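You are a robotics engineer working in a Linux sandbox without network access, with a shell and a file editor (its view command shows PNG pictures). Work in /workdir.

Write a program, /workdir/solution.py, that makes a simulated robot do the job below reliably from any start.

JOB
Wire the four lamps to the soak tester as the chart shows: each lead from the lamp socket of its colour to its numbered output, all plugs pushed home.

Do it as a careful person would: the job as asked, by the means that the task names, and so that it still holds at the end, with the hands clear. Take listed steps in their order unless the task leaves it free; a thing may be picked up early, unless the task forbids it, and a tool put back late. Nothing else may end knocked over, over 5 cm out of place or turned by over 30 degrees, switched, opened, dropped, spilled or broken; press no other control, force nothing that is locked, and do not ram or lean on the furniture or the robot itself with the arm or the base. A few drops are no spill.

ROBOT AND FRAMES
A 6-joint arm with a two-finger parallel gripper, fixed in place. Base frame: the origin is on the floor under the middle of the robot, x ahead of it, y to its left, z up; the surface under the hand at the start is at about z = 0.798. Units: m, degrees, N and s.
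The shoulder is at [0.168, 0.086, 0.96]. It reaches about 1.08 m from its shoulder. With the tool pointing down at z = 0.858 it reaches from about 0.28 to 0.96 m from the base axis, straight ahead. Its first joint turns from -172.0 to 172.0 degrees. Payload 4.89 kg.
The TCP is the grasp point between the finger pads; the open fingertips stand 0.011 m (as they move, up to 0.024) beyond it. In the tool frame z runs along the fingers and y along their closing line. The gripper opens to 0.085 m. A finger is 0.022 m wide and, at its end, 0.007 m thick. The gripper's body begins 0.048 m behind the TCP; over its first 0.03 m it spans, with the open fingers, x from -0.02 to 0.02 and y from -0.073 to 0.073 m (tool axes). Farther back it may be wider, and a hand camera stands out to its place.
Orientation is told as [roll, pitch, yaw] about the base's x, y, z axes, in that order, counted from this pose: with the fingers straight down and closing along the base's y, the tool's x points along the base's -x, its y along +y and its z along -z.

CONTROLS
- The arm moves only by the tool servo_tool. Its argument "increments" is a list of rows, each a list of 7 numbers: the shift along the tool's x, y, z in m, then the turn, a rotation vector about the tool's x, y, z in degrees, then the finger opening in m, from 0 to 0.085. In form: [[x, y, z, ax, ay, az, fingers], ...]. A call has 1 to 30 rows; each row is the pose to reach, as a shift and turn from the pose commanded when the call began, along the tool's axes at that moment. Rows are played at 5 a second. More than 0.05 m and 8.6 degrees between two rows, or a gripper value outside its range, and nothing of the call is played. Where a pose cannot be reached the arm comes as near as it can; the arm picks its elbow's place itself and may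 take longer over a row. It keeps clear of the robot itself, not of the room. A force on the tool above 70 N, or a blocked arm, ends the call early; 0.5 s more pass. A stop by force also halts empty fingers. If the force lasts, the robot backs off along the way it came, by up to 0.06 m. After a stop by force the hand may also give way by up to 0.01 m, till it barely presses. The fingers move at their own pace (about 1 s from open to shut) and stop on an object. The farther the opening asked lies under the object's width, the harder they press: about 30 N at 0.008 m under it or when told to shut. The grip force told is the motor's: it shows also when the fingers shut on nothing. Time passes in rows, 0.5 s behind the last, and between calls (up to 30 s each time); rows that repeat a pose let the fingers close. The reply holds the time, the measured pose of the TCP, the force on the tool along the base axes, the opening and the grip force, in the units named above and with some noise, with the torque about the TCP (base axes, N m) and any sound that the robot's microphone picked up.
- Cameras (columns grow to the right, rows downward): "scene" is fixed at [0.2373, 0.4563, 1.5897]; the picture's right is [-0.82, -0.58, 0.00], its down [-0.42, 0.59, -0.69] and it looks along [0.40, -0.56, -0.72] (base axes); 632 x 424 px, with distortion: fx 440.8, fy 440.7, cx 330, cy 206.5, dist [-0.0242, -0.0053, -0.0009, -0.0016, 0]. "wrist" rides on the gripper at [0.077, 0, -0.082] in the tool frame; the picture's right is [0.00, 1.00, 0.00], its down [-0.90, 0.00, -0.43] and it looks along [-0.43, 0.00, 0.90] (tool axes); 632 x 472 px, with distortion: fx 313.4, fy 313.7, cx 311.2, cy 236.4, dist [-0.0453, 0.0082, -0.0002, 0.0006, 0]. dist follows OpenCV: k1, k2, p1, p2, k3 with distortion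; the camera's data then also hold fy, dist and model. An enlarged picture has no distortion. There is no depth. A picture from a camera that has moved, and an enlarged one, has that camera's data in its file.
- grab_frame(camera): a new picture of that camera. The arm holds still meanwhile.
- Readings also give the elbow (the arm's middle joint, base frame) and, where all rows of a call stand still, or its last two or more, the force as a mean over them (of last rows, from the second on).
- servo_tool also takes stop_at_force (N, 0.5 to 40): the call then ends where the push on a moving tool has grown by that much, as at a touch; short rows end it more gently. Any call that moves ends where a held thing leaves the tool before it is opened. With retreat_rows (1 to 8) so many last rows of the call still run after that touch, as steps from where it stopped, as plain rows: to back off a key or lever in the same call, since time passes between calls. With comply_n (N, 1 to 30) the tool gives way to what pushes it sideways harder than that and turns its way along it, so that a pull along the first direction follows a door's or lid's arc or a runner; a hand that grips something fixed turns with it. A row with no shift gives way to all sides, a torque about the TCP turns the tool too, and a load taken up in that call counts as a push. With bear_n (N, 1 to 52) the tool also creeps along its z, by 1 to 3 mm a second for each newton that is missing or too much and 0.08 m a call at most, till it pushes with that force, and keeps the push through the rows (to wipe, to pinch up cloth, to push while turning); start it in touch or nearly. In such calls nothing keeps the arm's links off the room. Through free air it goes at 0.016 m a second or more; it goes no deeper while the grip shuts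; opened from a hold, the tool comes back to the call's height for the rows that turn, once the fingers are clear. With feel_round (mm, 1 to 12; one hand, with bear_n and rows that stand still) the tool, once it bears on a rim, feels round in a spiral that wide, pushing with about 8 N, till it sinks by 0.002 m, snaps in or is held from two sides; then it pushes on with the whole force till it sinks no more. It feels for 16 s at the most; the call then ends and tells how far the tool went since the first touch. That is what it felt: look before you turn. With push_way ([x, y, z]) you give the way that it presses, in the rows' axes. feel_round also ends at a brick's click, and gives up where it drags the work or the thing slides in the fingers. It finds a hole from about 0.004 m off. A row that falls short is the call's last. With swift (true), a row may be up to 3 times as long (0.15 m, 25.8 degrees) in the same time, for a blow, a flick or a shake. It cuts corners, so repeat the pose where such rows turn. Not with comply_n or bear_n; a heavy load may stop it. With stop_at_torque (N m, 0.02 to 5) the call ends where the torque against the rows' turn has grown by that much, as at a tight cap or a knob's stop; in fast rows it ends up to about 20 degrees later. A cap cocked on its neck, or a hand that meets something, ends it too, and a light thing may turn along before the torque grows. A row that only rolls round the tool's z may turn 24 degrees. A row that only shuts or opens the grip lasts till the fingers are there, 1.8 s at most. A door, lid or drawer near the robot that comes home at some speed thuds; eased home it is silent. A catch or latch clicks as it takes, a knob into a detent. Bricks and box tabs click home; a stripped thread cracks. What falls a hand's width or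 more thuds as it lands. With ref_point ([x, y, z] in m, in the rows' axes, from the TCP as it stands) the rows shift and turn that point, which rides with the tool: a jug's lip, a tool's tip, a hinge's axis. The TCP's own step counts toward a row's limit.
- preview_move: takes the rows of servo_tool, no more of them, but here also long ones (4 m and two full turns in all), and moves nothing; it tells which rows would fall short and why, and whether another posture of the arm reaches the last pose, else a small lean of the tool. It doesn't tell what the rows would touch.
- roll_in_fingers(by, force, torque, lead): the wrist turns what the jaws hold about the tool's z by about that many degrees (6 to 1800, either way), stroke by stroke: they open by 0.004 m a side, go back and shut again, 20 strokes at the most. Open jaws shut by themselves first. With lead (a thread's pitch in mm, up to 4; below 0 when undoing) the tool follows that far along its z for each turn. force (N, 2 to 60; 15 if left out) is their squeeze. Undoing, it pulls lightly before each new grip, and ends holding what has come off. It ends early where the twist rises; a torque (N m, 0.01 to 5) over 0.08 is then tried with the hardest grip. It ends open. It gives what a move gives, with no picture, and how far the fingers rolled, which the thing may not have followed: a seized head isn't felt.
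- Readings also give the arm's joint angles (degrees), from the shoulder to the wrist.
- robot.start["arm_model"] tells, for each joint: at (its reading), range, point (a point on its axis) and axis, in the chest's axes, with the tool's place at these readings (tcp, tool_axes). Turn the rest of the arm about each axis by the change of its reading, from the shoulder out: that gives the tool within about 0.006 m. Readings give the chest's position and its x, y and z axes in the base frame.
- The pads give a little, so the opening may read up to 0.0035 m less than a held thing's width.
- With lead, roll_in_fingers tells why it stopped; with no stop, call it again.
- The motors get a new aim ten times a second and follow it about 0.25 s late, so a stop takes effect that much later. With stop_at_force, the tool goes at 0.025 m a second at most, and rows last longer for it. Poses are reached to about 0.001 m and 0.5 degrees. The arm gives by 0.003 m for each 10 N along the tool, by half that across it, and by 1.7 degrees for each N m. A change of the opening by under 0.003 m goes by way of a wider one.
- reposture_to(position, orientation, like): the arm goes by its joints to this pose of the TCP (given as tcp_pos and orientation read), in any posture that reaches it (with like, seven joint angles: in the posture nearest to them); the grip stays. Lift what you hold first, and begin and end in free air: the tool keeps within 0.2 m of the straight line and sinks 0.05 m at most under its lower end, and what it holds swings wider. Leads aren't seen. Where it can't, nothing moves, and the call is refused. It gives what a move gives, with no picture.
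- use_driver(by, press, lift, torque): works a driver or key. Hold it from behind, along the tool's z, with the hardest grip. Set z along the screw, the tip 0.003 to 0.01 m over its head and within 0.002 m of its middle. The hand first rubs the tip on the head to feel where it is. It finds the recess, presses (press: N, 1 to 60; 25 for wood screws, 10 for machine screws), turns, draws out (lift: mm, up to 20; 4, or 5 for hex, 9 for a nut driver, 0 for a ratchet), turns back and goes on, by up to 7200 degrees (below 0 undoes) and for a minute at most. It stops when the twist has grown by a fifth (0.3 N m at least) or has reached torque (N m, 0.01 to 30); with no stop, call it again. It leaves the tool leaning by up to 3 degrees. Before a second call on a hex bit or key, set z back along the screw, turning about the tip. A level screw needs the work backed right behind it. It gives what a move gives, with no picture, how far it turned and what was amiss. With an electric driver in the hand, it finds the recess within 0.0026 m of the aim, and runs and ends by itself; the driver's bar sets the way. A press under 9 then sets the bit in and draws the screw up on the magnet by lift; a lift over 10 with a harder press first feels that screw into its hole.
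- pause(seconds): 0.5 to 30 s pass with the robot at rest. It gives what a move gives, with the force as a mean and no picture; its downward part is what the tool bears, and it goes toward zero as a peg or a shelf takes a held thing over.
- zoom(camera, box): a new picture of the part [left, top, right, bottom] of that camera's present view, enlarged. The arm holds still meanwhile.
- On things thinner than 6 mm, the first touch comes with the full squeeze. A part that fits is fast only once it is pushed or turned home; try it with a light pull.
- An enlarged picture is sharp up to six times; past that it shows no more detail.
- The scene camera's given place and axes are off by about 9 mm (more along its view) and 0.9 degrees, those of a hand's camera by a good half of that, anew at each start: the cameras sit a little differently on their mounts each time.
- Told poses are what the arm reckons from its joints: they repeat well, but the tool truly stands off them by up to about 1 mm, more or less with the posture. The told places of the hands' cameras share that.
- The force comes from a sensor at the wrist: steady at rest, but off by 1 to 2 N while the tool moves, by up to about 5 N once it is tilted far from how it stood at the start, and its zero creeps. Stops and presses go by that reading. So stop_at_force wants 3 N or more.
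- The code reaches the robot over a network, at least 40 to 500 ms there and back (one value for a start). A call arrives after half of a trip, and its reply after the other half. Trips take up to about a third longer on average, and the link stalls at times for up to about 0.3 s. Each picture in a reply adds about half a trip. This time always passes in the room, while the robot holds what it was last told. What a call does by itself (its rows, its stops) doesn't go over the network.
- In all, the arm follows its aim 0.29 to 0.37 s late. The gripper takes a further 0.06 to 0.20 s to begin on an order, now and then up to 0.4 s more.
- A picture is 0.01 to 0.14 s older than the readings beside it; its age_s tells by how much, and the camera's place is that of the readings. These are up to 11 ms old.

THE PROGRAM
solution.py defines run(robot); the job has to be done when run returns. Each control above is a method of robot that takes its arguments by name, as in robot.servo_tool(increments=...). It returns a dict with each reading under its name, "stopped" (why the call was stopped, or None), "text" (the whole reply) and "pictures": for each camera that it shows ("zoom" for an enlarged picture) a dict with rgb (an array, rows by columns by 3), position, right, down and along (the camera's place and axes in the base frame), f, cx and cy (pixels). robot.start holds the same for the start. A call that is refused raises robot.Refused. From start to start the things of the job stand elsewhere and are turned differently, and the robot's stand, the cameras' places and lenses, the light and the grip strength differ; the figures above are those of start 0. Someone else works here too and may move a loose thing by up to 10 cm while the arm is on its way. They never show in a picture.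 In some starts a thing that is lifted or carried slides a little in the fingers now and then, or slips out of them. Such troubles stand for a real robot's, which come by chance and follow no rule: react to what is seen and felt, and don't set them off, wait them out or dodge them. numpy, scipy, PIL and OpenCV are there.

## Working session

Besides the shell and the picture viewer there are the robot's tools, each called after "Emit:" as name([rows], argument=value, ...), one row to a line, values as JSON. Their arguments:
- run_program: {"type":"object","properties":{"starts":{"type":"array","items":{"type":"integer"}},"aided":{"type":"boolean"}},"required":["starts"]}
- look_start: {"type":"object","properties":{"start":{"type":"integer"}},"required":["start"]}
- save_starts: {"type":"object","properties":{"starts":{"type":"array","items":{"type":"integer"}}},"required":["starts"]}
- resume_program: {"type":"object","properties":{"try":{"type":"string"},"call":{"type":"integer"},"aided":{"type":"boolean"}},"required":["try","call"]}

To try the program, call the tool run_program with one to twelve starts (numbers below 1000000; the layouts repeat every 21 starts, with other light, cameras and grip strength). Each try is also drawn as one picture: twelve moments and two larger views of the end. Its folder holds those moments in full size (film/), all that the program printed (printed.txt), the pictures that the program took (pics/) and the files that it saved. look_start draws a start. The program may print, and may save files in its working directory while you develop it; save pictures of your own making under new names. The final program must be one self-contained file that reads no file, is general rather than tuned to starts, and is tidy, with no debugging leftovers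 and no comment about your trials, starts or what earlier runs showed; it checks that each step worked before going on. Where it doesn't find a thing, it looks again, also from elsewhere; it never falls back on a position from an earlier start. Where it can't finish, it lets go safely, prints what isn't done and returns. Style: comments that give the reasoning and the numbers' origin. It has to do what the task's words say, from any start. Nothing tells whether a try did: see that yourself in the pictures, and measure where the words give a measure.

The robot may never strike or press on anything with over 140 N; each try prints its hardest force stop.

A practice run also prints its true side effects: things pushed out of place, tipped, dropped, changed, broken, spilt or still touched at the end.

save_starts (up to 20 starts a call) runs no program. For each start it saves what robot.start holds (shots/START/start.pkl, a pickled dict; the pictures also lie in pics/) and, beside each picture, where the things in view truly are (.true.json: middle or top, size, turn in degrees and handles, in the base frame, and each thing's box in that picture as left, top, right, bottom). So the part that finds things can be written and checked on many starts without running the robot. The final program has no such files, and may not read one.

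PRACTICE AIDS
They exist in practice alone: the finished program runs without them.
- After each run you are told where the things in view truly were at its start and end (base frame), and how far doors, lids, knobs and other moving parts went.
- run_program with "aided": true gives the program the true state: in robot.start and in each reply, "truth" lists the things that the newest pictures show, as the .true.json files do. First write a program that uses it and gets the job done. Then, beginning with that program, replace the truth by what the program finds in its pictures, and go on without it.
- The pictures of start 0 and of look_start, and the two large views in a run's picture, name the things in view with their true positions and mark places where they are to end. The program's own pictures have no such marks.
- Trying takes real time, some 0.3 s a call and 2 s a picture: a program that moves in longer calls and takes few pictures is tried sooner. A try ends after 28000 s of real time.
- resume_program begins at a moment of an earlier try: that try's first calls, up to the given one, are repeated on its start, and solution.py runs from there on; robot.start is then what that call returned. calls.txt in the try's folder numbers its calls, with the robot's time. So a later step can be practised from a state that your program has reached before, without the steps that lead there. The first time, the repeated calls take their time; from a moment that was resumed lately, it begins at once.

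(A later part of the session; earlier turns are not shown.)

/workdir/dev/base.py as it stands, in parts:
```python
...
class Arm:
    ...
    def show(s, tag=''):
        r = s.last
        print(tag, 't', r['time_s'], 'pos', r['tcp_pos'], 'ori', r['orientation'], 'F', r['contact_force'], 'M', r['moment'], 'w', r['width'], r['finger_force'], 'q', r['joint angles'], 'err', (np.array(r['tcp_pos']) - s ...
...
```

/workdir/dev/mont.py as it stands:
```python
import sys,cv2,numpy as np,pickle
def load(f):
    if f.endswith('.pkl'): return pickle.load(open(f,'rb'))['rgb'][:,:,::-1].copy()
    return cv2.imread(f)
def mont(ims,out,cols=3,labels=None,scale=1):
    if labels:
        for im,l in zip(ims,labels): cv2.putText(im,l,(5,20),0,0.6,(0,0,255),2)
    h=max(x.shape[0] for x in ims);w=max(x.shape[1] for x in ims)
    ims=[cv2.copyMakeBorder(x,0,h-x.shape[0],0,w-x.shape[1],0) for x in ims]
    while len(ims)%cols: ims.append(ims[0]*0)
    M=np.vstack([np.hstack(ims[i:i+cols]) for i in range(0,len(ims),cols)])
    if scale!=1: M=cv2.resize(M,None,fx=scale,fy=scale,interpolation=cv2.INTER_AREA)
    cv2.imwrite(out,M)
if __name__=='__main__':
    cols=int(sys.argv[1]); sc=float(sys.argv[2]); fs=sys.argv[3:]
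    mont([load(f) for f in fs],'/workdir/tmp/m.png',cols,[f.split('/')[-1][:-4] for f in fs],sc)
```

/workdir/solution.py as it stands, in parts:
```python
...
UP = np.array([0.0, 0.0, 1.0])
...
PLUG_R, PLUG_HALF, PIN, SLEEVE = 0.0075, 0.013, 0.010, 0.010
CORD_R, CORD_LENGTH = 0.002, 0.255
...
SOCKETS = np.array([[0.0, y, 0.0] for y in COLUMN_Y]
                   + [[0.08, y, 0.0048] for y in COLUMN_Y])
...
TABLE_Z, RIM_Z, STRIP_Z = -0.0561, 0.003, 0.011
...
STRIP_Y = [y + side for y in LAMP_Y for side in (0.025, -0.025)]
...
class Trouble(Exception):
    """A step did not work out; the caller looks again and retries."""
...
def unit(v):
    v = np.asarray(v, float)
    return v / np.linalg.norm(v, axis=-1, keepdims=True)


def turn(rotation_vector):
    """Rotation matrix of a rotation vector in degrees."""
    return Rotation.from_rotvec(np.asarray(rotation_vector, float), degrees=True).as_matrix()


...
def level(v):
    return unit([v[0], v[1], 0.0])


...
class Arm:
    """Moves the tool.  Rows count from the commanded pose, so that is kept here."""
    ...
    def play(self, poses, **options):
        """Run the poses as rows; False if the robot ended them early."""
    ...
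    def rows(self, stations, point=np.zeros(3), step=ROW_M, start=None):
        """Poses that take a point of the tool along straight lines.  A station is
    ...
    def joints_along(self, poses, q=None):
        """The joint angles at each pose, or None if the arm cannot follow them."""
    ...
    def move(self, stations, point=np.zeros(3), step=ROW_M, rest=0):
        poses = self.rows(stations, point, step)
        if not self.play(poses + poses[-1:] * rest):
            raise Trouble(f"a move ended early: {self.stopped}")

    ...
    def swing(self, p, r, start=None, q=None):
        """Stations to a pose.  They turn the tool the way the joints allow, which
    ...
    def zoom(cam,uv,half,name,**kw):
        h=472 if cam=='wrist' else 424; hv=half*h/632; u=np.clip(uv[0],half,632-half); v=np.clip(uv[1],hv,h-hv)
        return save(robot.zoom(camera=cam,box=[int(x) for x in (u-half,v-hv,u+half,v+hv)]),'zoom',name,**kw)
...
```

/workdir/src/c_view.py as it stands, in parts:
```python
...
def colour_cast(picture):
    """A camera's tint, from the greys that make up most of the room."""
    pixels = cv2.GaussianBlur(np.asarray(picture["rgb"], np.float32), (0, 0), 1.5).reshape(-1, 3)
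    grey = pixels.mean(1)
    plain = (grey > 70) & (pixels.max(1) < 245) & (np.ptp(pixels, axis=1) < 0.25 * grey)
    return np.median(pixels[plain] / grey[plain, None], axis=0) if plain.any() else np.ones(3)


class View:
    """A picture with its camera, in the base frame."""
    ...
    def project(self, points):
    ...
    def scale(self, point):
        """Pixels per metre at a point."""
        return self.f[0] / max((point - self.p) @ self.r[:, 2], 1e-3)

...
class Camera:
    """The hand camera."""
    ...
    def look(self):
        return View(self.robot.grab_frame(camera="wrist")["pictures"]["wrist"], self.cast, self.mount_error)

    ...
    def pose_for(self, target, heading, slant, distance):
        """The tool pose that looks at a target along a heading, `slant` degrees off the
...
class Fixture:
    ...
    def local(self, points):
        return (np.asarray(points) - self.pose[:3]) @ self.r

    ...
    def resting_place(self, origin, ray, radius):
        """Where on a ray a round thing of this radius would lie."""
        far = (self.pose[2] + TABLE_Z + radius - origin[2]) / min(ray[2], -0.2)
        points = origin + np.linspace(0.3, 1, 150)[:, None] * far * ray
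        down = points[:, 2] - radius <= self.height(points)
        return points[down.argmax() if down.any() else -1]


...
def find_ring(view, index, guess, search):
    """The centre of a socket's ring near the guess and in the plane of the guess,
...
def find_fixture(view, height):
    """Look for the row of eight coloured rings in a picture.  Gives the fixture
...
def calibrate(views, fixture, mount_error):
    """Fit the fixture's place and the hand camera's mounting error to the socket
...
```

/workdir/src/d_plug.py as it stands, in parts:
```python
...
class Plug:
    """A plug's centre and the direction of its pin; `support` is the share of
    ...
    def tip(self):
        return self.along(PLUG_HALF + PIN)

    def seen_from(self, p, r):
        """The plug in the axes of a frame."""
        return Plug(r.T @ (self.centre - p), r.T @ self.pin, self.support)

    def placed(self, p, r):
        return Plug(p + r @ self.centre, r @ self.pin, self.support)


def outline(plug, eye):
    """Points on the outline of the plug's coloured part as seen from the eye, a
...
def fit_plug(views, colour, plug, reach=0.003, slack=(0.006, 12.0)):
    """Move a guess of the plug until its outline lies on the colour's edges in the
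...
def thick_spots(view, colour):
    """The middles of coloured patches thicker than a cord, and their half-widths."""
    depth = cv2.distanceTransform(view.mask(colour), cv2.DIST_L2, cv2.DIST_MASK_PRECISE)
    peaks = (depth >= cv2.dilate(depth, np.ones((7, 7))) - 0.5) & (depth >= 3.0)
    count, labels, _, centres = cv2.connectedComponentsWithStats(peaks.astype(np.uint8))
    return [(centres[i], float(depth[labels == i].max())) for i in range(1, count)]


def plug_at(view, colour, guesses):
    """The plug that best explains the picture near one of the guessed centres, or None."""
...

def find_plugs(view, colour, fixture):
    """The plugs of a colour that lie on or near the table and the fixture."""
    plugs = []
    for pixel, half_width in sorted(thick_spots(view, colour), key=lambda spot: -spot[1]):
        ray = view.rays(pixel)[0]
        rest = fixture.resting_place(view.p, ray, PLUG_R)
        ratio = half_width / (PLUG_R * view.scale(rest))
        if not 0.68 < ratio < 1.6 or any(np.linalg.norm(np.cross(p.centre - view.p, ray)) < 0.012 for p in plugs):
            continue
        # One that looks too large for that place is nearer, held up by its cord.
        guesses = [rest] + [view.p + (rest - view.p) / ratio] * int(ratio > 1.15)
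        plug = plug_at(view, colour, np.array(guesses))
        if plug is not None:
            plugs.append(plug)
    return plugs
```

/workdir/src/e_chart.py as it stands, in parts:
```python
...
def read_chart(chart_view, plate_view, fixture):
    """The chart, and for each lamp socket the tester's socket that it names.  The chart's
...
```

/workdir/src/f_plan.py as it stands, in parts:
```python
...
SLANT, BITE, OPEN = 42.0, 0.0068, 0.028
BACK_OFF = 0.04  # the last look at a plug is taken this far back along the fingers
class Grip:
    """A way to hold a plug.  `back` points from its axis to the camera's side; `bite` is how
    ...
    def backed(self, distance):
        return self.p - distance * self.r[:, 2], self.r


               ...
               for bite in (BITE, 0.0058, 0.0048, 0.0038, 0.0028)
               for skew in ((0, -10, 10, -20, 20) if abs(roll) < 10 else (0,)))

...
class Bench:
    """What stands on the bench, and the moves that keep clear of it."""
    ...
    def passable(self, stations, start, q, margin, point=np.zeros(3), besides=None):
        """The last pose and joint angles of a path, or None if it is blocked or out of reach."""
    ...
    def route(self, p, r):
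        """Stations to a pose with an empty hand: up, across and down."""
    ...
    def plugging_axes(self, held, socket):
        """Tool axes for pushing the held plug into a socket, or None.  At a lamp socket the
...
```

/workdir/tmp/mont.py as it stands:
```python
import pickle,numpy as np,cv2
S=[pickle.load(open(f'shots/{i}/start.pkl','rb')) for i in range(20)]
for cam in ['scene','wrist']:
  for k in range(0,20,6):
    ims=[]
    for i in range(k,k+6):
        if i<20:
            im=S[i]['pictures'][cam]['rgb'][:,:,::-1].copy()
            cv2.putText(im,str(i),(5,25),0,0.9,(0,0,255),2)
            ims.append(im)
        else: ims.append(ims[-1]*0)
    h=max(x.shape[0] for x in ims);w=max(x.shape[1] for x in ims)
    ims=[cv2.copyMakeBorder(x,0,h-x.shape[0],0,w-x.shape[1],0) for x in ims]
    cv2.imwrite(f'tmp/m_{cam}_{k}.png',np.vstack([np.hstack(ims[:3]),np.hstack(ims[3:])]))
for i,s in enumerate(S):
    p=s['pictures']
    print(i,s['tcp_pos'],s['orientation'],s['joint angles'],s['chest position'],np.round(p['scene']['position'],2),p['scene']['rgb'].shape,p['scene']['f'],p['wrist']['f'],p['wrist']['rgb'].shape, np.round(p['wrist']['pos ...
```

```bash
cd /workdir && python3 - <<'EOF'
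s=open('src/f_plan.py').read()
s=s.replace("(0, -10, 10, -20, 20) if","(0, -10, 10, -20, 20, -30, 30) if")
open('src/f_plan.py','w').write(s)
s=open('src/d_plug.py').read()
s=s.replace('''def find_plugs(view, colour, fixture):
    """The plugs of a colour that lie on or near the table and the fixture."""
    plugs = []
    for pixel, half_width in sorted(thick_spots(view, colour), key=lambda spot: -spot[1]):
        ray = view.rays(pixel)[0]
        rest = fixture.resting_place(view.p, ray, PLUG_R)
        ratio = half_width / (PLUG_R * view.scale(rest))
        if not 0.68 < ratio < 1.6 or any(np.linalg.norm(np.cross(p.centre - view.p, ray)) < 0.012 for p in plugs):
            continue
''','''def in_line(view, ray, plugs):
    return any(np.linalg.norm(np.cross(plug.centre - view.p, ray)) < 0.012 for plug in plugs)


def find_plugs(view, colour, fixture, known=()):
    """The plugs of a colour that lie on or near the table and the fixture, but for the known ones."""
    plugs = []
    for pixel, half_width in sorted(thick_spots(view, colour), key=lambda spot: -spot[1]):
        ray = view.rays(pixel)[0]
        rest = fixture.resting_place(view.p, ray, PLUG_R)
        ratio = half_width / (PLUG_R * view.scale(rest))
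        if not 0.68 < ratio < 1.6 or in_line(view, ray, [*plugs, *known]):
            continue
''')
s+='''

def settle(plug, view, fixture):
    """One picture tells a plug's height poorly.  If it is about to be lying flat on the
    surface under it, slide it along the line of sight until it does."""
    ray = unit(plug.centre - view.p)
    centre = fixture.resting_place(view.p, ray, PLUG_R)
    surface = fixture.height(centre)
    centre = view.p + ray * (surface + PLUG_R - view.p[2]) / ray[2]
    pin = unit(plug.pin - ray * plug.pin[2] / ray[2])
    distance = np.linalg.norm(centre - view.p)
    doubt = 1.2 / (2 * PLUG_R * view.scale(centre))  # a little over a pixel of the plug's width
    flat = np.all(fixture.height([centre + 0.006 * pin, centre - 0.008 * pin]) == surface)
    if flat and np.linalg.norm(centre - plug.centre) < 0.0015 + doubt * distance and abs(plug.pin[2]) < 0.14 + 4 * doubt:
        return Plug(centre, pin, plug.support)
    return plug


def cord_points(view, fixture, plugs, colours=COLOURS):
    """Points of all that is coloured but these plugs, taken to be cords lying flat."""
    mask = np.max([view.mask(colour, 0.8) for colour in colours], axis=0)
    for plug in plugs:
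        hull = cv2.convexHull(view.project(outline(plug, view.p)[0]).round().astype(np.int32))
        cv2.fillPoly(mask, [hull], 0)
        cv2.polylines(mask, [hull], True, 0, int(4 + 0.003 * view.scale(plug.centre)))
    step = max(1, int(0.001 * view.scale(view.p + 0.2 * view.r[:, 2])))
    pixels = np.argwhere(mask[::step, ::step])[:, ::-1] * step
    if not len(pixels):
        return np.zeros((0, 3))
    rays = view.rays(pixels)
    rays = rays[rays[:, 2] < -0.3]
    points = np.zeros_like(rays)
    for surface in fixture.pose[2] + np.array([TABLE_Z, RIM_Z, STRIP_Z]):  # the highest hit counts
        hits = view.p + rays * (surface + CORD_R - view.p[2]) / rays[:, 2:]
        lands = fixture.height(hits) > surface - 0.004
        points[lands] = hits[lands]
    return points
'''
open('src/d_plug.py','w').write(s)
EOF
cat > src/g_job.py <<'EOF'


# ---------------------------------------------------------------- the job

class Job:
    """Each lead goes into the tester first.  On the way there its other end is laid
    on top of a lamp, where it is then picked up for the lamp's socket."""

    # Height of a carried plug over the sockets: the lead hangs 0.24 m down from it.
    CARRY_Z = 0.30

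    def __init__(self, robot):
        self.arm = Arm(robot)
        self.camera = Camera(robot, self.arm)
        self.start = robot.start
        self.bench = self.fixture = None
        self.wiring = {}   # tester socket -> lamp socket
        self.held = None   # the gripped plug, in tool axes

    # ---- getting about

    def travel(self, p, r):
        stations = self.bench.route(p, r)
        if stations is None:
            raise Trouble("no clear way to the next place")
        self.arm.move(stations, rest=1)

    def aim(self, target, heading, slant, distance):
        """Point the camera at a place, from as near the wanted side as the arm allows."""
        for turned, steeper in ((0, 0), (25, 0), (-25, 0), (0, 12), (0, -12), (50, 0), (-50, 0)):
            stations = self.bench.route(*self.camera.pose_for(
                target, self.fixture.heading(heading + turned), slant + steeper, distance))
            if stations is not None:
                return self.arm.move(stations, rest=1)
        raise Trouble("no clear way to a viewpoint")

    def withdraw(self):
        """Open, and draw the fingers back along themselves so that they hook no cord."""
        arm = self.arm
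        arm.grip(max(OPEN, arm.opening))
        self.held = None
        for distance in (0.08, 0.05, 0.025):
            stations = [(arm.aim_p - distance * arm.aim_r[:, 2], arm.aim_r)]
            if arm.joints_along(arm.rows(stations)) is not None:
                return arm.move(stations, step=0.025)

    # ---- finding the fixture and reading the chart

    def sight_fixture(self):
        """The fixture's rough place, from the first pictures or from a look round."""
        arm, height = self.arm, 0.798  # the height that the task gives
        scene = self.start["pictures"]["scene"]
        views = [self.camera.look(), View(scene, colour_cast(scene))]
        fixture = max((find_fixture(view, height) for view in views), key=lambda found: found[1])[0]
        shoulder = arm.model.points[0]
        for bearing in (0, -45, -90, 0, 45, 90):
            if fixture is not None:
                return fixture
            heading = turn(UP * bearing)[:, 0]
            target = np.r_[(shoulder + 0.55 * heading)[:2], height]
            stations = arm.swing(*self.camera.pose_for(target, heading, 20, 0.5))
            if stations is not None:
                arm.move(stations, rest=1)
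                fixture = find_fixture(self.camera.look(), height)[0]
        raise Trouble("the lamp board is not in sight")

    def place(self, fixture):
        self.fixture = self.bench.fixture = fixture

    def survey(self):
        """Measure the fixture's place and the camera's mounting error, and read the chart."""
        self.arm.opening = 0.0  # shut fingers hide least
        self.fixture = self.sight_fixture()
        self.bench = self.bench or Bench(self.arm, self.fixture)
        self.place(self.fixture)
        # A part of the row can be mistaken for its neighbour, so all eight rings must show.
        for slant in (12, 28, 40):
            self.aim(self.fixture.at([0.04, 0, 0]), 0, slant, 0.42)
            views = [self.camera.look()]
            fixture, rings = find_fixture(views[0], self.fixture.pose[2])
            if fixture is not None:
                self.place(fixture)
            if rings == 8:
                break
        else:
            raise Trouble("the row of lamp sockets is not all in sight")
        for heading, slant, distance in ((-90, 12, 0.42), (0, 45, 0.36)):
            self.aim(self.fixture.at([0.06, 0, 0]), heading, slant, distance)
            views.append(self.camera.look())
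        fixture, self.camera.mount_error, misfit = calibrate(views, self.fixture, self.camera.mount_error)
        if misfit > 0.5:
            raise Trouble("the pictures of the sockets disagree")
        self.place(fixture)
        self.read(views[-1])

    def read(self, plate_view):
        for heading, slant in ((0, 38), (0, 28), (-20, 35), (20, 35)):
            middle = self.fixture.at([0.21, -0.04, 0.03])
            self.aim(middle, heading, slant, 0.46)
            chart_view = self.camera.zoom(middle, 0.21)
            for plate in (plate_view, chart_view):
                try:
                    self.bench.chart, outputs = read_chart(chart_view, plate, self.fixture)
                except Trouble as trouble:
                    print(f"Reading the chart: {trouble}.")
                    continue
                self.wiring = {output: lamp for lamp, output in enumerate(outputs)}
                return
        raise Trouble("the chart cannot be read")

    # ---- picking up

    def loose_things(self, view, colour):
        """The loose plugs of a colour in a picture, all loose plugs, and the cords."""
        seated = [self.bench.plug_in(socket) for socket in self.bench.seated]
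        found = {c: [settle(plug, view, self.fixture) for plug in find_plugs(view, c, self.fixture, seated)]
                 for c in COLOURS}
        plugs = found["orange"] + found["blue"]
        return found[colour], plugs, cord_points(view, self.fixture, plugs + seated)

    def best_grip(self, plug, socket, plugs, cords):
        others = [other for other in plugs if np.linalg.norm(other.centre - plug.centre) > 0.012]
        return next(self.bench.grips(plug, socket, others, cords), None)

    def pick(self, grip, colour, socket, side_view=None):
        """Look again from just before the grip, in case the plug was moved, and take it."""
        arm = self.arm
        arm.opening = grip.opening
        self.travel(*grip.backed(BACK_OFF))
        for _ in range(3):
            view = self.camera.zoom(grip.plug.centre, 0.04)
            mine, plugs, cords = self.loose_things(view, colour)
            plug = min(mine, key=lambda p: np.linalg.norm(p.centre - grip.plug.centre), default=None)
            if plug is None or np.linalg.norm(plug.centre - grip.plug.centre) > 0.025:
                raise Trouble(f"the {colour} plug is not where it was")
            if side_view is not None:
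                both = fit_plug([view, side_view], colour, plug, reach=0.004)
                plug = both if both.support > 0.7 else plug
            last, grip = grip, self.best_grip(plug, socket, plugs, cords)
            if grip is None:
                raise Trouble(f"there is no room for the fingers at the {colour} plug")
            arm.opening = grip.opening
            arm.move([(*grip.backed(0.02), 0.02)], rest=1)
            if np.linalg.norm(grip.plug.centre - last.plug.centre) < 0.012:
                break
        self.take(grip)

    def take(self, grip):
        """Go in along the fingers and shut them; the hand stands just behind the grip."""
        arm = self.arm
        free, sag = arm.force, arm.aim_p - arm.p
        arm.move([(grip.p + sag, grip.r)], step=0.008, rest=2)
        if np.linalg.norm(arm.force - free) > 7:
            raise Trouble("the fingers landed on something")
        p, r = arm.p, arm.r
        arm.grip(0.0)
        if not self.has_plug():
            raise Trouble(f"the fingers shut to {arm.width * 1000:.1f} mm, which is no plug")
        # The fingers centre the plug and line it up, so only its place in their plane counts.
        held = grip.plug.seen_from(p, r)
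        self.held = Plug(held.centre * [1, 0, 1], held.pin * [1, 0, 1])

    def has_plug(self):
        return abs(self.arm.width - 2 * PLUG_R + 0.0005) < 0.0022

    def fetch(self, colour, socket):
        """Take a loose lead by one of its plugs."""
        side = 1 if colour == "orange" else -1
        self.arm.opening = 0.0
        self.aim(self.fixture.at([0, side * 0.36, TABLE_Z]), side * 90, 18, 0.35)
        mine, plugs, cords = self.loose_things(self.camera.look(), colour)
        grips = [grip for grip in (self.best_grip(plug, socket, plugs, cords) for plug in mine) if grip]
        if not grips:
            raise Trouble(f"no {colour} plug can be gripped")
        # The nearest lead goes first, so that no lead is dragged across another.
        self.pick(min(grips, key=lambda grip: grip.cost + 15 * abs(self.fixture.local(grip.plug.centre)[1])),
                  colour, socket)

    # ---- laying the free end

    def landing(self, socket, tries):
        """Where on a lamp the free end should lie: amid a flat strip, as far out as the
        cord reaches, and best such that the cord passes between the plugs in the lamp row."""
        options = []
        for strip in STRIP_Y:
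            aside = strip - SOCKETS[socket, 1]
            if abs(aside) < 0.13:
                x = SOCKETS[socket, 0] - np.sqrt(0.218 ** 2 - aside ** 2)
                crossing = strip - aside * x / (x - SOCKETS[socket, 0])
                room = min([abs(crossing - SOCKETS[s, 1]) for s in self.bench.seated if s < 8] + [0.03])
                options.append((abs(aside - 0.05) - 3 * room, x, strip))
        _, x, strip = sorted(options)[tries % len(options)]
        return self.fixture.at([x, strip, STRIP_Z + PLUG_R])

    def lay(self, colour, socket, target):
        """Lift the lead clear, let its free end down on the target, and go on to the socket."""
        arm, fixture, centre = self.arm, self.fixture, self.held.centre
        final = self.bench.plugging_axes(self.held, socket)
        if final is None:
            raise Trouble("the plug sits badly in the fingers")
        onward = level(fixture.sockets[socket] - target)

        def leaning(degrees):  # the plug's back leans towards the free end
            return turn(np.cross(onward, UP) * degrees) @ final

        # The cord leaves the hand backwards and past the fingers, so the free end hangs aside.
        hang = -0.044 * onward + 0.03 * level(final[:, 2]) - 0.216 * UP
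        above = np.r_[(target - hang)[:2], fixture.pose[2] + self.CARRY_Z]
        lean = self.hoist(above, leaning)
        hang = self.hanging(colour, hang)
        down = target + (PLUG_HALF + PIN - PLUG_R) * UP - hang
        mouth = fixture.sockets[socket]
        arm.move([(np.r_[down[:2], above[2]], leaning(lean), 0.008), (down, leaning(lean)),
                  (down + 0.08 * onward - 0.055 * UP, leaning(lean)),
                  (mouth + 0.11 * UP - 0.02 * onward, leaning(lean / 2)),
                  (mouth + 0.06 * UP, final)], centre, step=0.02)

    def hoist(self, above, leaning):
        """Raise the held lead until it hangs free, then take it across to a place."""
        arm, fixture, centre = self.arm, self.fixture, self.held.centre
        start = (arm.aim_p + 0.03 * UP, arm.aim_r)
        q = arm.joints_along([start])
        x, y, _ = fixture.local(arm.aim_p)
        for lean in (35, 25, 15) if q else ():
            r = leaning(lean)
            for inward in (0.0, 0.5, 1.0):  # it must hang before it comes to the board's edge
                top = fixture.at([-0.06, y - inward * (y - np.clip(y, -0.29, 0.29)), self.CARRY_Z])
                rising = arm.swing(top - r @ centre, r, start, q[0])
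                risen = rising and self.bench.passable(rising, start, q[0], 0.003)
                across = [(above - r @ centre, r)]
                if risen and self.bench.passable(across, *risen, 0.003):
                    arm.move([(*start, 0.015), *rising, (*across[0], 0.025)], step=0.03, rest=5)
                    return lean
        raise Trouble("no clear way to lift the lead")

    def hanging(self, colour, hang):
        """Where the free plug hangs, from the held one; `hang` if it is not to be seen."""
        held = self.held.placed(self.arm.p, self.arm.r).centre
        view = self.camera.zoom(held + hang, 0.07)
        seated = [self.bench.plug_in(socket) for socket in self.bench.seated]
        for pixel, _ in sorted(thick_spots(view, colour), key=lambda spot: -spot[1]):
            ray = view.rays(pixel)[0]
            if not in_line(view, ray, seated):
                plug = plug_at(view, colour, np.array([view.p + ray * (held[2] + hang[2] - view.p[2]) / ray[2]]))
                if plug is not None and plug.pin[2] < -0.6 and np.linalg.norm(plug.centre - held - hang) < 0.06:
                    plug = fit_plug([view], colour, plug, slack=(0.02, 15.0))
                    return plug.centre - held
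        return hang

    # ---- plugging in

    def look_at_held(self, colour):
        """Measure the plug in the fingers, where it may have slid or turned."""
        arm = self.arm
        guess = self.held.placed(arm.p, arm.r)
        view = self.camera.zoom(guess.along(0.008), 0.028)
        plug = fit_plug([view], colour, guess, reach=0.004, slack=(0.003, 8.0))
        return view, plug

    def plug_in(self, colour, socket):
        arm, mouth = self.arm, self.fixture.sockets[socket]
        r = self.bench.plugging_axes(self.held, socket)
        if r is None:
            raise Trouble("the plug sits badly in the fingers")
        arm.move([(mouth + 0.015 * UP, r)], self.held.tip, step=0.015, rest=2)
        view, plug = self.look_at_held(colour)
        ring = find_ring(view, socket, mouth, 0.003)
        log("hover", (plug.centre - self.held.placed(arm.p, arm.r).centre) @ np.c_[level(r[:, 2]), r[:, 1], UP] * 1e3,
            np.degrees(plug.pin @ np.c_[level(r[:, 2]), r[:, 1]]), plug.support,
            None if ring is None else (ring - mouth) @ np.c_[level(r[:, 2]), r[:, 1]] * 1e3)
        sag = arm.aim_p + arm.aim_r @ self.held.tip - self.held.placed(arm.p, arm.r).tip

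        def push(aim, depth, step=0.003):
            poses = arm.rows([(aim + sag - depth * UP, r)], self.held.tip, step)
            if not arm.play(poses + poses[-1:] * 2) and not self.has_plug():
                raise Trouble(f"the plug left the fingers: {arm.stopped}")
            log("push", round(depth * 1e3, 1), (self.held.placed(arm.p, arm.r).tip - mouth) * 1e3, arm.force - free, arm.stopped, arm.width)
            return mouth[2] - self.held.placed(arm.p, arm.r).tip[2]

        free = arm.force
        along, aside = level(r[:, 2]), r[:, 1]
        for a, b in ((0, 0), (2, 0), (-2, 0), (0, 2), (0, -2), (4, 0), (-4, 0)):
            aim = mouth + (a * along + b * aside) * 1e-3
            arm.move([(arm.aim_p + arm.aim_r @ self.held.tip + (0.008 * UP if a or b else 0), r), (aim + sag + 0.003 * UP, r)], self.held.tip, step=0.008)
            if push(aim, 0.0045) > 0.0022:
                break
        else:
            raise Trouble("the pin does not find the socket")
        push(aim, 0.0155)
        view, plug = self.look_at_held(colour)
        log("home", (plug.centre - self.bench.plug_in(socket).centre) @ np.c_[along, aside, UP] * 1e3, plug.support)
        if PULL and socket in (15, 6):
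            for depth in (11, 10, 9, 8, 7, 6, 5, 4, 3, 1, -1, 2, 4, 6, 8, 9, 10, 11, 12, 13, 14, 15.5):
                push(aim, depth * 1e-3)
        push(aim, 0.0105)
        self.bench.seated.add(socket)
        self.withdraw()

    def take_free_end(self, colour, output, target):
        self.aim(target, -80, 48, 0.2)
        view = self.camera.zoom(target, 0.09)
        mine, plugs, cords = self.loose_things(view, colour)
        mine = [plug for plug in mine if plug.centre[2] > self.fixture.pose[2] - 0.02]
        if not mine:
            raise Trouble("the free end is not on the lamps")
        plug = min(mine, key=lambda p: np.linalg.norm(p.centre - target))
        log("landed", (plug.centre - target) @ self.fixture.r * 1e3, plug.pin @ self.fixture.r)
        grip = self.best_grip(plug, self.wiring[output], plugs, cords)
        if grip is None:
            raise Trouble("the free end cannot be gripped")
        self.pick(grip, colour, self.wiring[output], view)

    def carry_to_lamp(self, output):
        arm, lamp = self.arm, self.wiring[output]
        r = self.bench.plugging_axes(self.held, lamp)
        if r is None:
            raise Trouble("the plug sits badly in the fingers")
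        here, mouth = self.held.placed(arm.aim_p, arm.aim_r).centre, self.fixture.sockets[lamp]
        slack = here + 0.03 * UP + 0.015 * level(self.fixture.sockets[output] - here)
        top = mouth + 0.11 * UP - 0.03 * self.fixture.x
        arm.move([(slack, arm.aim_r, 0.015), (top, r), (mouth + 0.07 * UP, r)], self.held.centre, step=0.025)

    def wire(self, output):
        lamp = self.wiring[output]
        colour = COLOURS[lamp % 2]
        target = self.landing(output, 0)
        self.fetch(colour, output)
        self.lay(colour, output, target)
        self.plug_in(colour, output)
        self.take_free_end(colour, output, target)
        self.carry_to_lamp(output)
        self.plug_in(colour, lamp)


def run(robot):
    job = Job(robot)
    job.survey()
    for output in sorted(job.wiring, reverse=True)[:LEADS]:
        try:
            job.wire(output)
        except Trouble as trouble:
            print("TROUBLE", output, trouble)
            job.withdraw()
        job.aim(job.fixture.sockets[output] - 0.04 * job.fixture.x, 0, 35, 0.33)
        job.camera.zoom(job.fixture.sockets[output] - 0.04 * job.fixture.x, 0.13)
EOF
cat > dev/debug.py <<'EOF'


# ======== development tracing (not part of the final program)
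import time as _time
np.set_printoptions(precision=3, suppress=True, linewidth=200)
_S = {"t": 0.0, "pics": 0, "calls": 0, "job": None, "t0": _time.time()}
def log(*a):
    print(f"[{_S['t']:.0f}s c{_S['calls']} p{_S['pics']}]", *[round(x, 4) if isinstance(x, float) else x for x in a], flush=True)
class _Robot:
    def __init__(self, robot): self._r = robot; self.start = robot.start; self.Refused = robot.Refused
    def __getattr__(self, name):
        def call(**kw):
            reply = getattr(self._r, name)(**kw)
            _S["calls"] += 1; _S["t"] = reply.get("time_s", _S["t"]); _S["pics"] += len(reply.get("pictures") or {})
            if reply.get("stopped"): log("STOP", reply["stopped"])
            if "out of reach" in reply["text"]: log("REACH", reply["text"][:300])
            for line in reply["text"].splitlines():
                if any(w in line for w in ("sound", "click", "thud", "heard")): log("SOUND", line[:200])
            return reply
        return call
def _show(x):
    f = _S["job"].fixture
    if isinstance(x, Grip): return f"Grip(c={f.local(x.plug.centre)} pin={x.plug.pin @ f.r} cost={x.cost:.1f} held={x.held.centre*1e3} {np.degrees(np.arccos(x.held.pin[2])):.0f})"
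    if isinstance(x, Plug): return f"Plug(c={f.local(x.centre)} pin={x.pin @ f.r} s={x.support:.2f})"
    if isinstance(x, np.ndarray) and x.size > 9 or isinstance(x, View) or callable(x): return "."
    if isinstance(x, (list, tuple)): return "[" + " ".join(_show(y) for y in x) + "]"
    return str(x)
def _trace(name, result=False):
    inner = getattr(Job, name)
    def outer(self, *a, **k):
        _S["job"] = self
        if not result: log(">", name, *[_show(x) for x in a])
        out = inner(self, *a, **k)
        if result: log("<", name, _show(out))
        return out
    setattr(Job, name, outer)
for _n in TRACE_IN: _trace(_n)
for _n in TRACE_OUT: _trace(_n, True)
_read = Job.read
def _read2(self, v):
    log("CAL", list(np.round(self.fixture.pose, 5).tolist()), list(np.round(self.camera.mount_error, 5).tolist()), self.camera.cast.tolist())
    _read(self, v)
    log("CHART", self.wiring, self.fixture.local(self.bench.chart.origin), np.degrees(np.arcsin(self.bench.chart.r[:, 0] @ self.fixture.x)))
Job.read = _read2
_run = run
def run(robot):
    try: _run(_Robot(robot))
    finally: log("END real", round(_time.time() - _S["t0"]))
EOF
cat > dev/conf.py <<'EOF'


TRACE_IN = ["wire", "pick", "take", "lay", "plug_in"]
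TRACE_OUT = ["hanging", "hoist"]
PULL = True
LEADS = 2
EOF
cat > dev/build.sh <<'EOF'
#!/bin/bash
cd /workdir
if [ "$1" = clean ]; then cat src/*.py > solution.py; else cat src/*.py dev/conf.py dev/debug.py > solution.py; fi
python3 -c "compile(open('solution.py').read(),'s','exec')" && wc -l solution.py
EOF
chmod +x dev/build.sh; dev/build.sh
```

```text
1370 solution.py
```

Emit:
run_program(starts=[0,3])

```text
start 0: the program ran to its end; ended at 84 s after 43 calls; force stops 0; side effects: none; picture: runs/009_start0/film.png
truly, at the start (base frame, m): orange test lead middle [0.624, 0.036, 0.743]; orange plug middle [0.477, 0.023, 0.747], turned -79.0 degrees; orange plug middle [0.77, 0.027, 0.747], turned -95.0 degrees; blue test lead middle [0.605, -0.558, 0.743]; blue plug middle [0.458, -0.551, 0.747], turned -93.0 degrees; orange test lead middle [0.532, 0.064, 0.743]; orange plug middle [0.388, 0.059, 0.747], turned -87.0 degrees; orange plug middle [0.676, 0.067, 0.747], turned -89.0 degrees; blue test lead middle [0.663, -0.628, 0.743]; blue plug middle [0.52, -0.609, 0.747], turned -97.0 degrees; blue plug middle [0.806, -0.644, 0.747], turned -95.0 degrees; orange test lead middle [0.54, 0.122, 0.743]; orange plug middle [0.394, 0.115, 0.747], turned -88.0 degrees; orange plug middle [0.687, 0.127, 0.747], turned -88.0 degrees; blue test lead middle [0.571, -0.627, 0.745]; blue plug middle [0.426, -0.644, 0.747], turned -88.0 degrees
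truly, at the end (base frame, m): orange test lead middle [0.624, 0.036, 0.743]; orange plug middle [0.477, 0.023, 0.747], turned -79.0 degrees; orange plug middle [0.77, 0.027, 0.747], turned -95.0 degrees; blue test lead middle [0.605, -0.433, 0.821]; blue plug middle [0.675, -0.409, 0.814], turned -159.0 degrees; blue plug middle [0.488, -0.383, 0.804], turned 79.0 degrees; orange test lead middle [0.532, 0.064, 0.743]; orange plug middle [0.388, 0.059, 0.747], turned -87.0 degrees; orange plug middle [0.676, 0.067, 0.747], turned -89.0 degrees; blue test lead middle [0.662, -0.63, 0.743]; blue plug middle [0.52, -0.61, 0.747], turned -101.0 degrees; blue plug middle [0.805, -0.644, 0.747], turned -96.0 degrees; orange test lead middle [0.54, 0.122, 0.743]; orange plug middle [0.394, 0.115, 0.747], turned -88.0 degrees; orange plug middle [0.687, 0.127, 0.747], turned -88.0 degrees; blue test lead middle [0.571, -0.627, 0.745]
[12s c7 p4] CAL [0.59452, -0.25908, 0.7945, 0.1225] [5e-05, 0.00148, -0.00236, 0.24113, -0.60344, -0.81008] [1.018176555633545, 1.0064325332641602, 0.9744448661804199]
[15s c9 p5] CHART {10: 0, 8: 1, 9: 2, 12: 3, 11: 4, 14: 5, 15: 6, 13: 7} [ 0.176  0.018 -0.056] -7.5703
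[15s c9 p5] > wire 15
[19s c11 p6] > pick Grip(c=[-0.118  0.283 -0.049] pin=[-0.983 -0.185  0.   ] cost=0.0 held=[-2.788  0.    22.658] 42) orange 15
TROUBLE 15 the orange plug is not where it was
[32s c17 p8] > wire 14
[36s c19 p9] > pick Grip(c=[-0.139 -0.291 -0.049] pin=[-0.999  0.039  0.   ] cost=0.5 held=[-2.263  0.    22.821] 45) blue 14
[43s c22 p10] > take Grip(c=[-0.139 -0.29  -0.049] pin=[-0.999  0.051 -0.   ] cost=0.5 held=[-2.263 -0.    22.821] 45)
[47s c24 p10] > lay blue 14 [ 0.467 -0.344  0.813]
[55s c26 p10] < hoist 35
[55s c27 p11] < hanging [-0.027 -0.013 -0.216]
[61s c28 p11] > plug_in blue 14
[62s c30 p12] hover [ 5.189  0.138 -0.457] [-21.811  -0.742] 0.5528 None
[66s c32 p12] push 4.5 [ 0.076 -1.276 -3.53 ] [-0.13 -1.57  2.49] None 0.015
[68s c33 p12] SOUND heard: snap
[68s c33 p12] push 15.5 [  0.162  -1.188 -11.063] [ 0.44 -1.64  9.35] None 0.015
[68s c34 p13] home [ 5.737 -0.107 -1.837] 0.4829
[70s c35 p13] push 10.5 [  0.1    -1.08  -11.097] [ 2.08 -3.31  1.34] None 0.015
[76s c39 p14] landed [ 20.948 -37.887  -9.666] [-0.848  0.529 -0.047]
TROUBLE 14 the free end cannot be gripped
[83s c43 p15] END real 117

start 3: the program ran to its end; ended at 159 s after 87 calls; force stops 0; side effects: none; picture: runs/009_start3/film.png
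truly, at the start (base frame, m): orange test lead middle [0.499, 0.125, 0.743]; orange plug middle [0.352, 0.119, 0.747], turned -88.0 degrees; orange plug middle [0.645, 0.129, 0.747], turned -88.0 degrees; blue test lead middle [0.509, -0.45, 0.743]; blue plug middle [0.362, -0.452, 0.747], turned -89.0 degrees; blue plug middle [0.656, -0.447, 0.747], turned -89.0 degrees; orange test lead middle [0.517, 0.182, 0.743]; orange plug middle [0.374, 0.192, 0.747], turned -93.0 degrees; orange plug middle [0.661, 0.175, 0.747], turned -93.0 degrees; blue test lead middle [0.507, -0.501, 0.743]; blue plug middle [0.363, -0.5, 0.747], turned -90.0 degrees; blue plug middle [0.651, -0.5, 0.747], turned -90.0 degrees; orange test lead middle [0.567, 0.256, 0.743]; orange plug middle [0.43, 0.307, 0.747], turned -109.0 degrees; orange plug middle [0.706, 0.214, 0.747], turned -101.0 degrees; blue test lead middle [0.487, -0.549, 0.743]
truly, at the end (base frame, m): blue test lead middle [0.509, -0.45, 0.743]; blue plug middle [0.362, -0.452, 0.747], turned -89.0 degrees; blue plug middle [0.656, -0.447, 0.747], turned -89.0 degrees; orange test lead middle [0.552, -0.404, 0.821]; orange plug middle [0.625, -0.37, 0.813], turned -159.0 degrees; orange plug middle [0.439, -0.359, 0.814], turned 51.0 degrees; blue test lead middle [0.537, -0.32, 0.846]; blue plug middle [0.462, -0.273, 0.771], turned 170.0 degrees; blue plug middle [0.625, -0.31, 0.813], turned 37.0 degrees; orange test lead middle [0.567, 0.256, 0.743]; orange plug middle [0.43, 0.307, 0.747], turned -109.0 degrees; blue test lead middle [0.488, -0.551, 0.743]; blue plug middle [0.341, -0.552, 0.748], turned -90.0 degrees; blue plug middle [0.634, -0.547, 0.748], turned -88.0 degrees; orange plug middle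 [0.721, 0.275, 0.747], turned -77.0 degrees; blue test lead middle [0.623, -0.615, 0.743]
[66s c35 p10] SOUND heard: pop
[66s c35 p10] push 3.0 [ 0.531 -0.394 -0.867] [-2.51  2.41 -0.86] None 0.0148
[68s c36 p10] push 1.0 [ 0.53  -0.372 -0.437] [-0.09 -0.25  0.1 ] None 0.0148
[69s c37 p10] push -1.0 [-0.003 -0.413  1.033] [-0.12  0.18 -0.19] None 0.0148
[71s c38 p10] push 2.0 [ 0.23  -0.472 -1.437] [-0.94  0.12  1.24] None 0.0148
[72s c39 p10] push 4.0 [ 0.264 -0.33  -2.707] [-0.61  0.18  3.2 ] None 0.0148
[74s c40 p10] push 6.0 [ 0.258 -0.453 -3.576] [-0.28 -0.06  5.02] None 0.0148
[75s c41 p10] push 8.0 [ 0.365 -0.526 -4.346] [-0.78 -0.37  6.57] None 0.0148
[77s c42 p10] push 9.0 [ 0.398 -0.585 -4.815] [-0.86 -0.4   8.03] None 0.0148
[78s c43 p10] push 10.0 [ 0.231 -0.343 -5.485] [-1.55  0.05  9.64] None 0.0148
[80s c44 p10] push 11.0 [ 0.231 -0.343 -5.685] [-1.54  0.2  10.4 ] None 0.0148
[81s c45 p10] push 12.0 [ 0.065 -0.601 -6.054] [-1.28  0.61 11.76] None 0.0148
[83s c46 p10] SOUND heard: snap
[83s c46 p10] push 13.0 [ 0.331 -0.443 -9.185] [-1.15  0.03  9.54] None 0.0148
[84s c47 p10] push 14.0 [ 0.231 -0.443 -9.985] [-1.01 -0.13  9.84] None 0.0148
[86s c48 p10] push 15.5 [ 0.265 -0.501 -9.954] [-1.38  0.09 11.56] None 0.0148
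[87s c49 p10] push 10.5 [  0.164  -0.43  -10.007] [-0.1  -1.17  1.93] None 0.0148
[93s c53 p11] landed [ 28.573 -55.064  -7.456] [-0.858  0.461 -0.227]
[93s c53 p11] > pick Grip(c=[-0.102 -0.209  0.011] pin=[-0.767  0.608 -0.203] cost=4.5 held=[-5.76  -0.    25.335] 42) orange 6 .
[99s c56 p12] > take Grip(c=[-0.106 -0.199  0.014] pin=[-0.932  0.353 -0.08 ] cost=3.5 held=[-3.531  0.    23.327] 42)
TROUBLE 15 the fingers landed on something
[107s c61 p13] > wire 14
[112s c63 p14] > pick Grip(c=[ 0.107 -0.34  -0.049] pin=[1.    0.003 0.   ] cost=0.0 held=[-2.788  0.    22.658] 42) blue 14
[119s c66 p15] > take Grip(c=[ 0.106 -0.34  -0.049] pin=[1.    0.001 0.   ] cost=0.0 held=[-2.788 -0.    22.658] 42)
[122s c68 p15] > lay blue 14 [ 0.418 -0.244  0.814]
[131s c70 p15] < hoist 35
[131s c71 p16] < hanging [-0.027 -0.013 -0.216]
[137s c72 p16] > plug_in blue 14
[138s c74 p17] hover [ 6.34   0.806 -1.551] [-24.012  -0.758] 0.5707 None
[142s c76 p17] push 4.5 [ 0.132 -0.288 -3.073] [0.55 0.98 3.66] None 0.0148
[144s c77 p17] SOUND heard: snap
[144s c77 p17] push 15.5 [ -0.194  -0.177 -10.383] [-0.32  0.98 11.42] None 0.0148
[144s c78 p18] home [-3.811  1.123 -0.59 ] 0.3222
[146s c79 p18] push 10.5 [ -0.161  -0.164 -10.302] [0.86 0.   1.4 ] None 0.0148
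TROUBLE 14 the free end is not on the lamps
[158s c87 p20] END real 235
```

```bash
cd /workdir && head -32 runs/009_start3/printed.txt; ls runs/009_start0/pics | head -40; python3 dev/mont.py 4 0.75 runs/009_start0/pics/*.png
```

```text
[12s c7 p4] CAL [0.54573, -0.15954, 0.79577, -0.05886] [-0.00345, -0.0007, 0.00142, 0.21776, 0.11951, -0.07937] [1.055672526359558, 1.0080944299697876, 0.9370997548103333]
[15s c9 p5] CHART {10: 0, 8: 1, 9: 2, 12: 3, 11: 4, 14: 5, 15: 6, 13: 7} [ 0.184  0.124 -0.056] -4.3654
[15s c9 p5] > wire 15
[19s c11 p6] > pick Grip(c=[-0.174  0.353 -0.049] pin=[-0.998  0.063  0.   ] cost=0.0 held=[-2.788 -0.    22.658] 42) orange 15
[26s c14 p7] > take Grip(c=[-0.172  0.352 -0.049] pin=[-0.998  0.061  0.   ] cost=0.0 held=[-2.788 -0.    22.658] 42)
[30s c16 p7] > lay orange 15 [ 0.415 -0.314  0.814]
[40s c18 p7] < hoist 35
[40s c19 p8] < hanging [-0.028 -0.015 -0.216]
[45s c20 p8] > plug_in orange 15
[47s c22 p9] hover [ 5.618  0.731 -1.847] [-23.597  -0.944] 0.5692 None
[51s c24 p9] push 4.5 [ 0.124 -0.395 -2.907] [-0.06 -0.21  3.77] None 0.0148
[53s c25 p9] SOUND heard: snap
[53s c25 p9] push 15.5 [  0.031  -0.143 -10.385] [-1.    0.59 10.57] None 0.0148
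[53s c26 p10] home [ 2.419  0.94  -0.701] 0.4018
[55s c27 p10] push 11.0 [  0.024  -0.095 -10.407] [-0.51 -0.51  2.88] None 0.0148
[56s c28 p10] push 10.0 [ -0.07   -0.172 -10.437] [-0.36 -0.47  0.8 ] None 0.0148
[58s c29 p10] push 9.0 [ -0.037  -0.055 -10.397] [-0.51 -0.05 -2.21] None 0.0148
[59s c30 p10] push 8.0 [ -0.104  -0.039 -10.356] [-1.    0.84 -6.2 ] None 0.0148
[60s c31 p10] push 7.0 [ 0.363 -0.18  -9.386] [-1.42  1.9  -9.05] None 0.0148
[62s c32 p10] push 6.0 [ 0.163 -0.08  -8.686] [-1.76  1.95 -8.9 ] None 0.0148
[63s c33 p10] push 5.0 [ 0.063 -0.28  -7.686] [-2.27  2.01 -8.71] None 0.0148
[65s c34 p10] push 4.0 [ 0.063 -0.38  -6.186] [-1.95  1.97 -9.42] None 0.0148
[66s c35 p10] SOUND heard: pop
[66s c35 p10] push 3.0 [ 0.531 -0.394 -0.867] [-2.51  2.41 -0.86] None 0.0148
[68s c36 p10] push 1.0 [ 0.53  -0.372 -0.437] [-0.09 -0.25  0.1 ] None 0.0148
[69s c37 p10] push -1.0 [-0.003 -0.413  1.033] [-0.12  0.18 -0.19] None 0.0148
[71s c38 p10] push 2.0 [ 0.23  -0.472 -1.437] [-0.94  0.12  1.24] None 0.0148
[72s c39 p10] push 4.0 [ 0.264 -0.33  -2.707] [-0.61  0.18  3.2 ] None 0.0148
[74s c40 p10] push 6.0 [ 0.258 -0.453 -3.576] [-0.28 -0.06  5.02] None 0.0148
[75s c41 p10] push 8.0 [ 0.365 -0.526 -4.346] [-0.78 -0.37  6.57] None 0.0148
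[77s c42 p10] push 9.0 [ 0.398 -0.585 -4.815] [-0.86 -0.4   8.03] None 0.0148
[78s c43 p10] push 10.0 [ 0.231 -0.343 -5.485] [-1.55  0.05  9.64] None 0.0148
000_scene.json
000_scene.png
000_wrist.json
000_wrist.png
001_wrist.json
001_wrist.png
003_wrist.json
003_wrist.png
006_wrist.json
006_wrist.png
008_wrist.json
008_wrist.png
011_zoom.json
011_zoom.png
013_wrist.json
013_wrist.png
016_zoom.json
016_zoom.png
021_zoom.json
021_zoom.png
023_wrist.json
023_wrist.png
026_zoom.json
026_zoom.png
034_zoom.json
034_zoom.png
038_zoom.json
038_zoom.png
043_zoom.json
043_zoom.png
049_zoom.json
049_zoom.png
055_zoom.json
055_zoom.png
```

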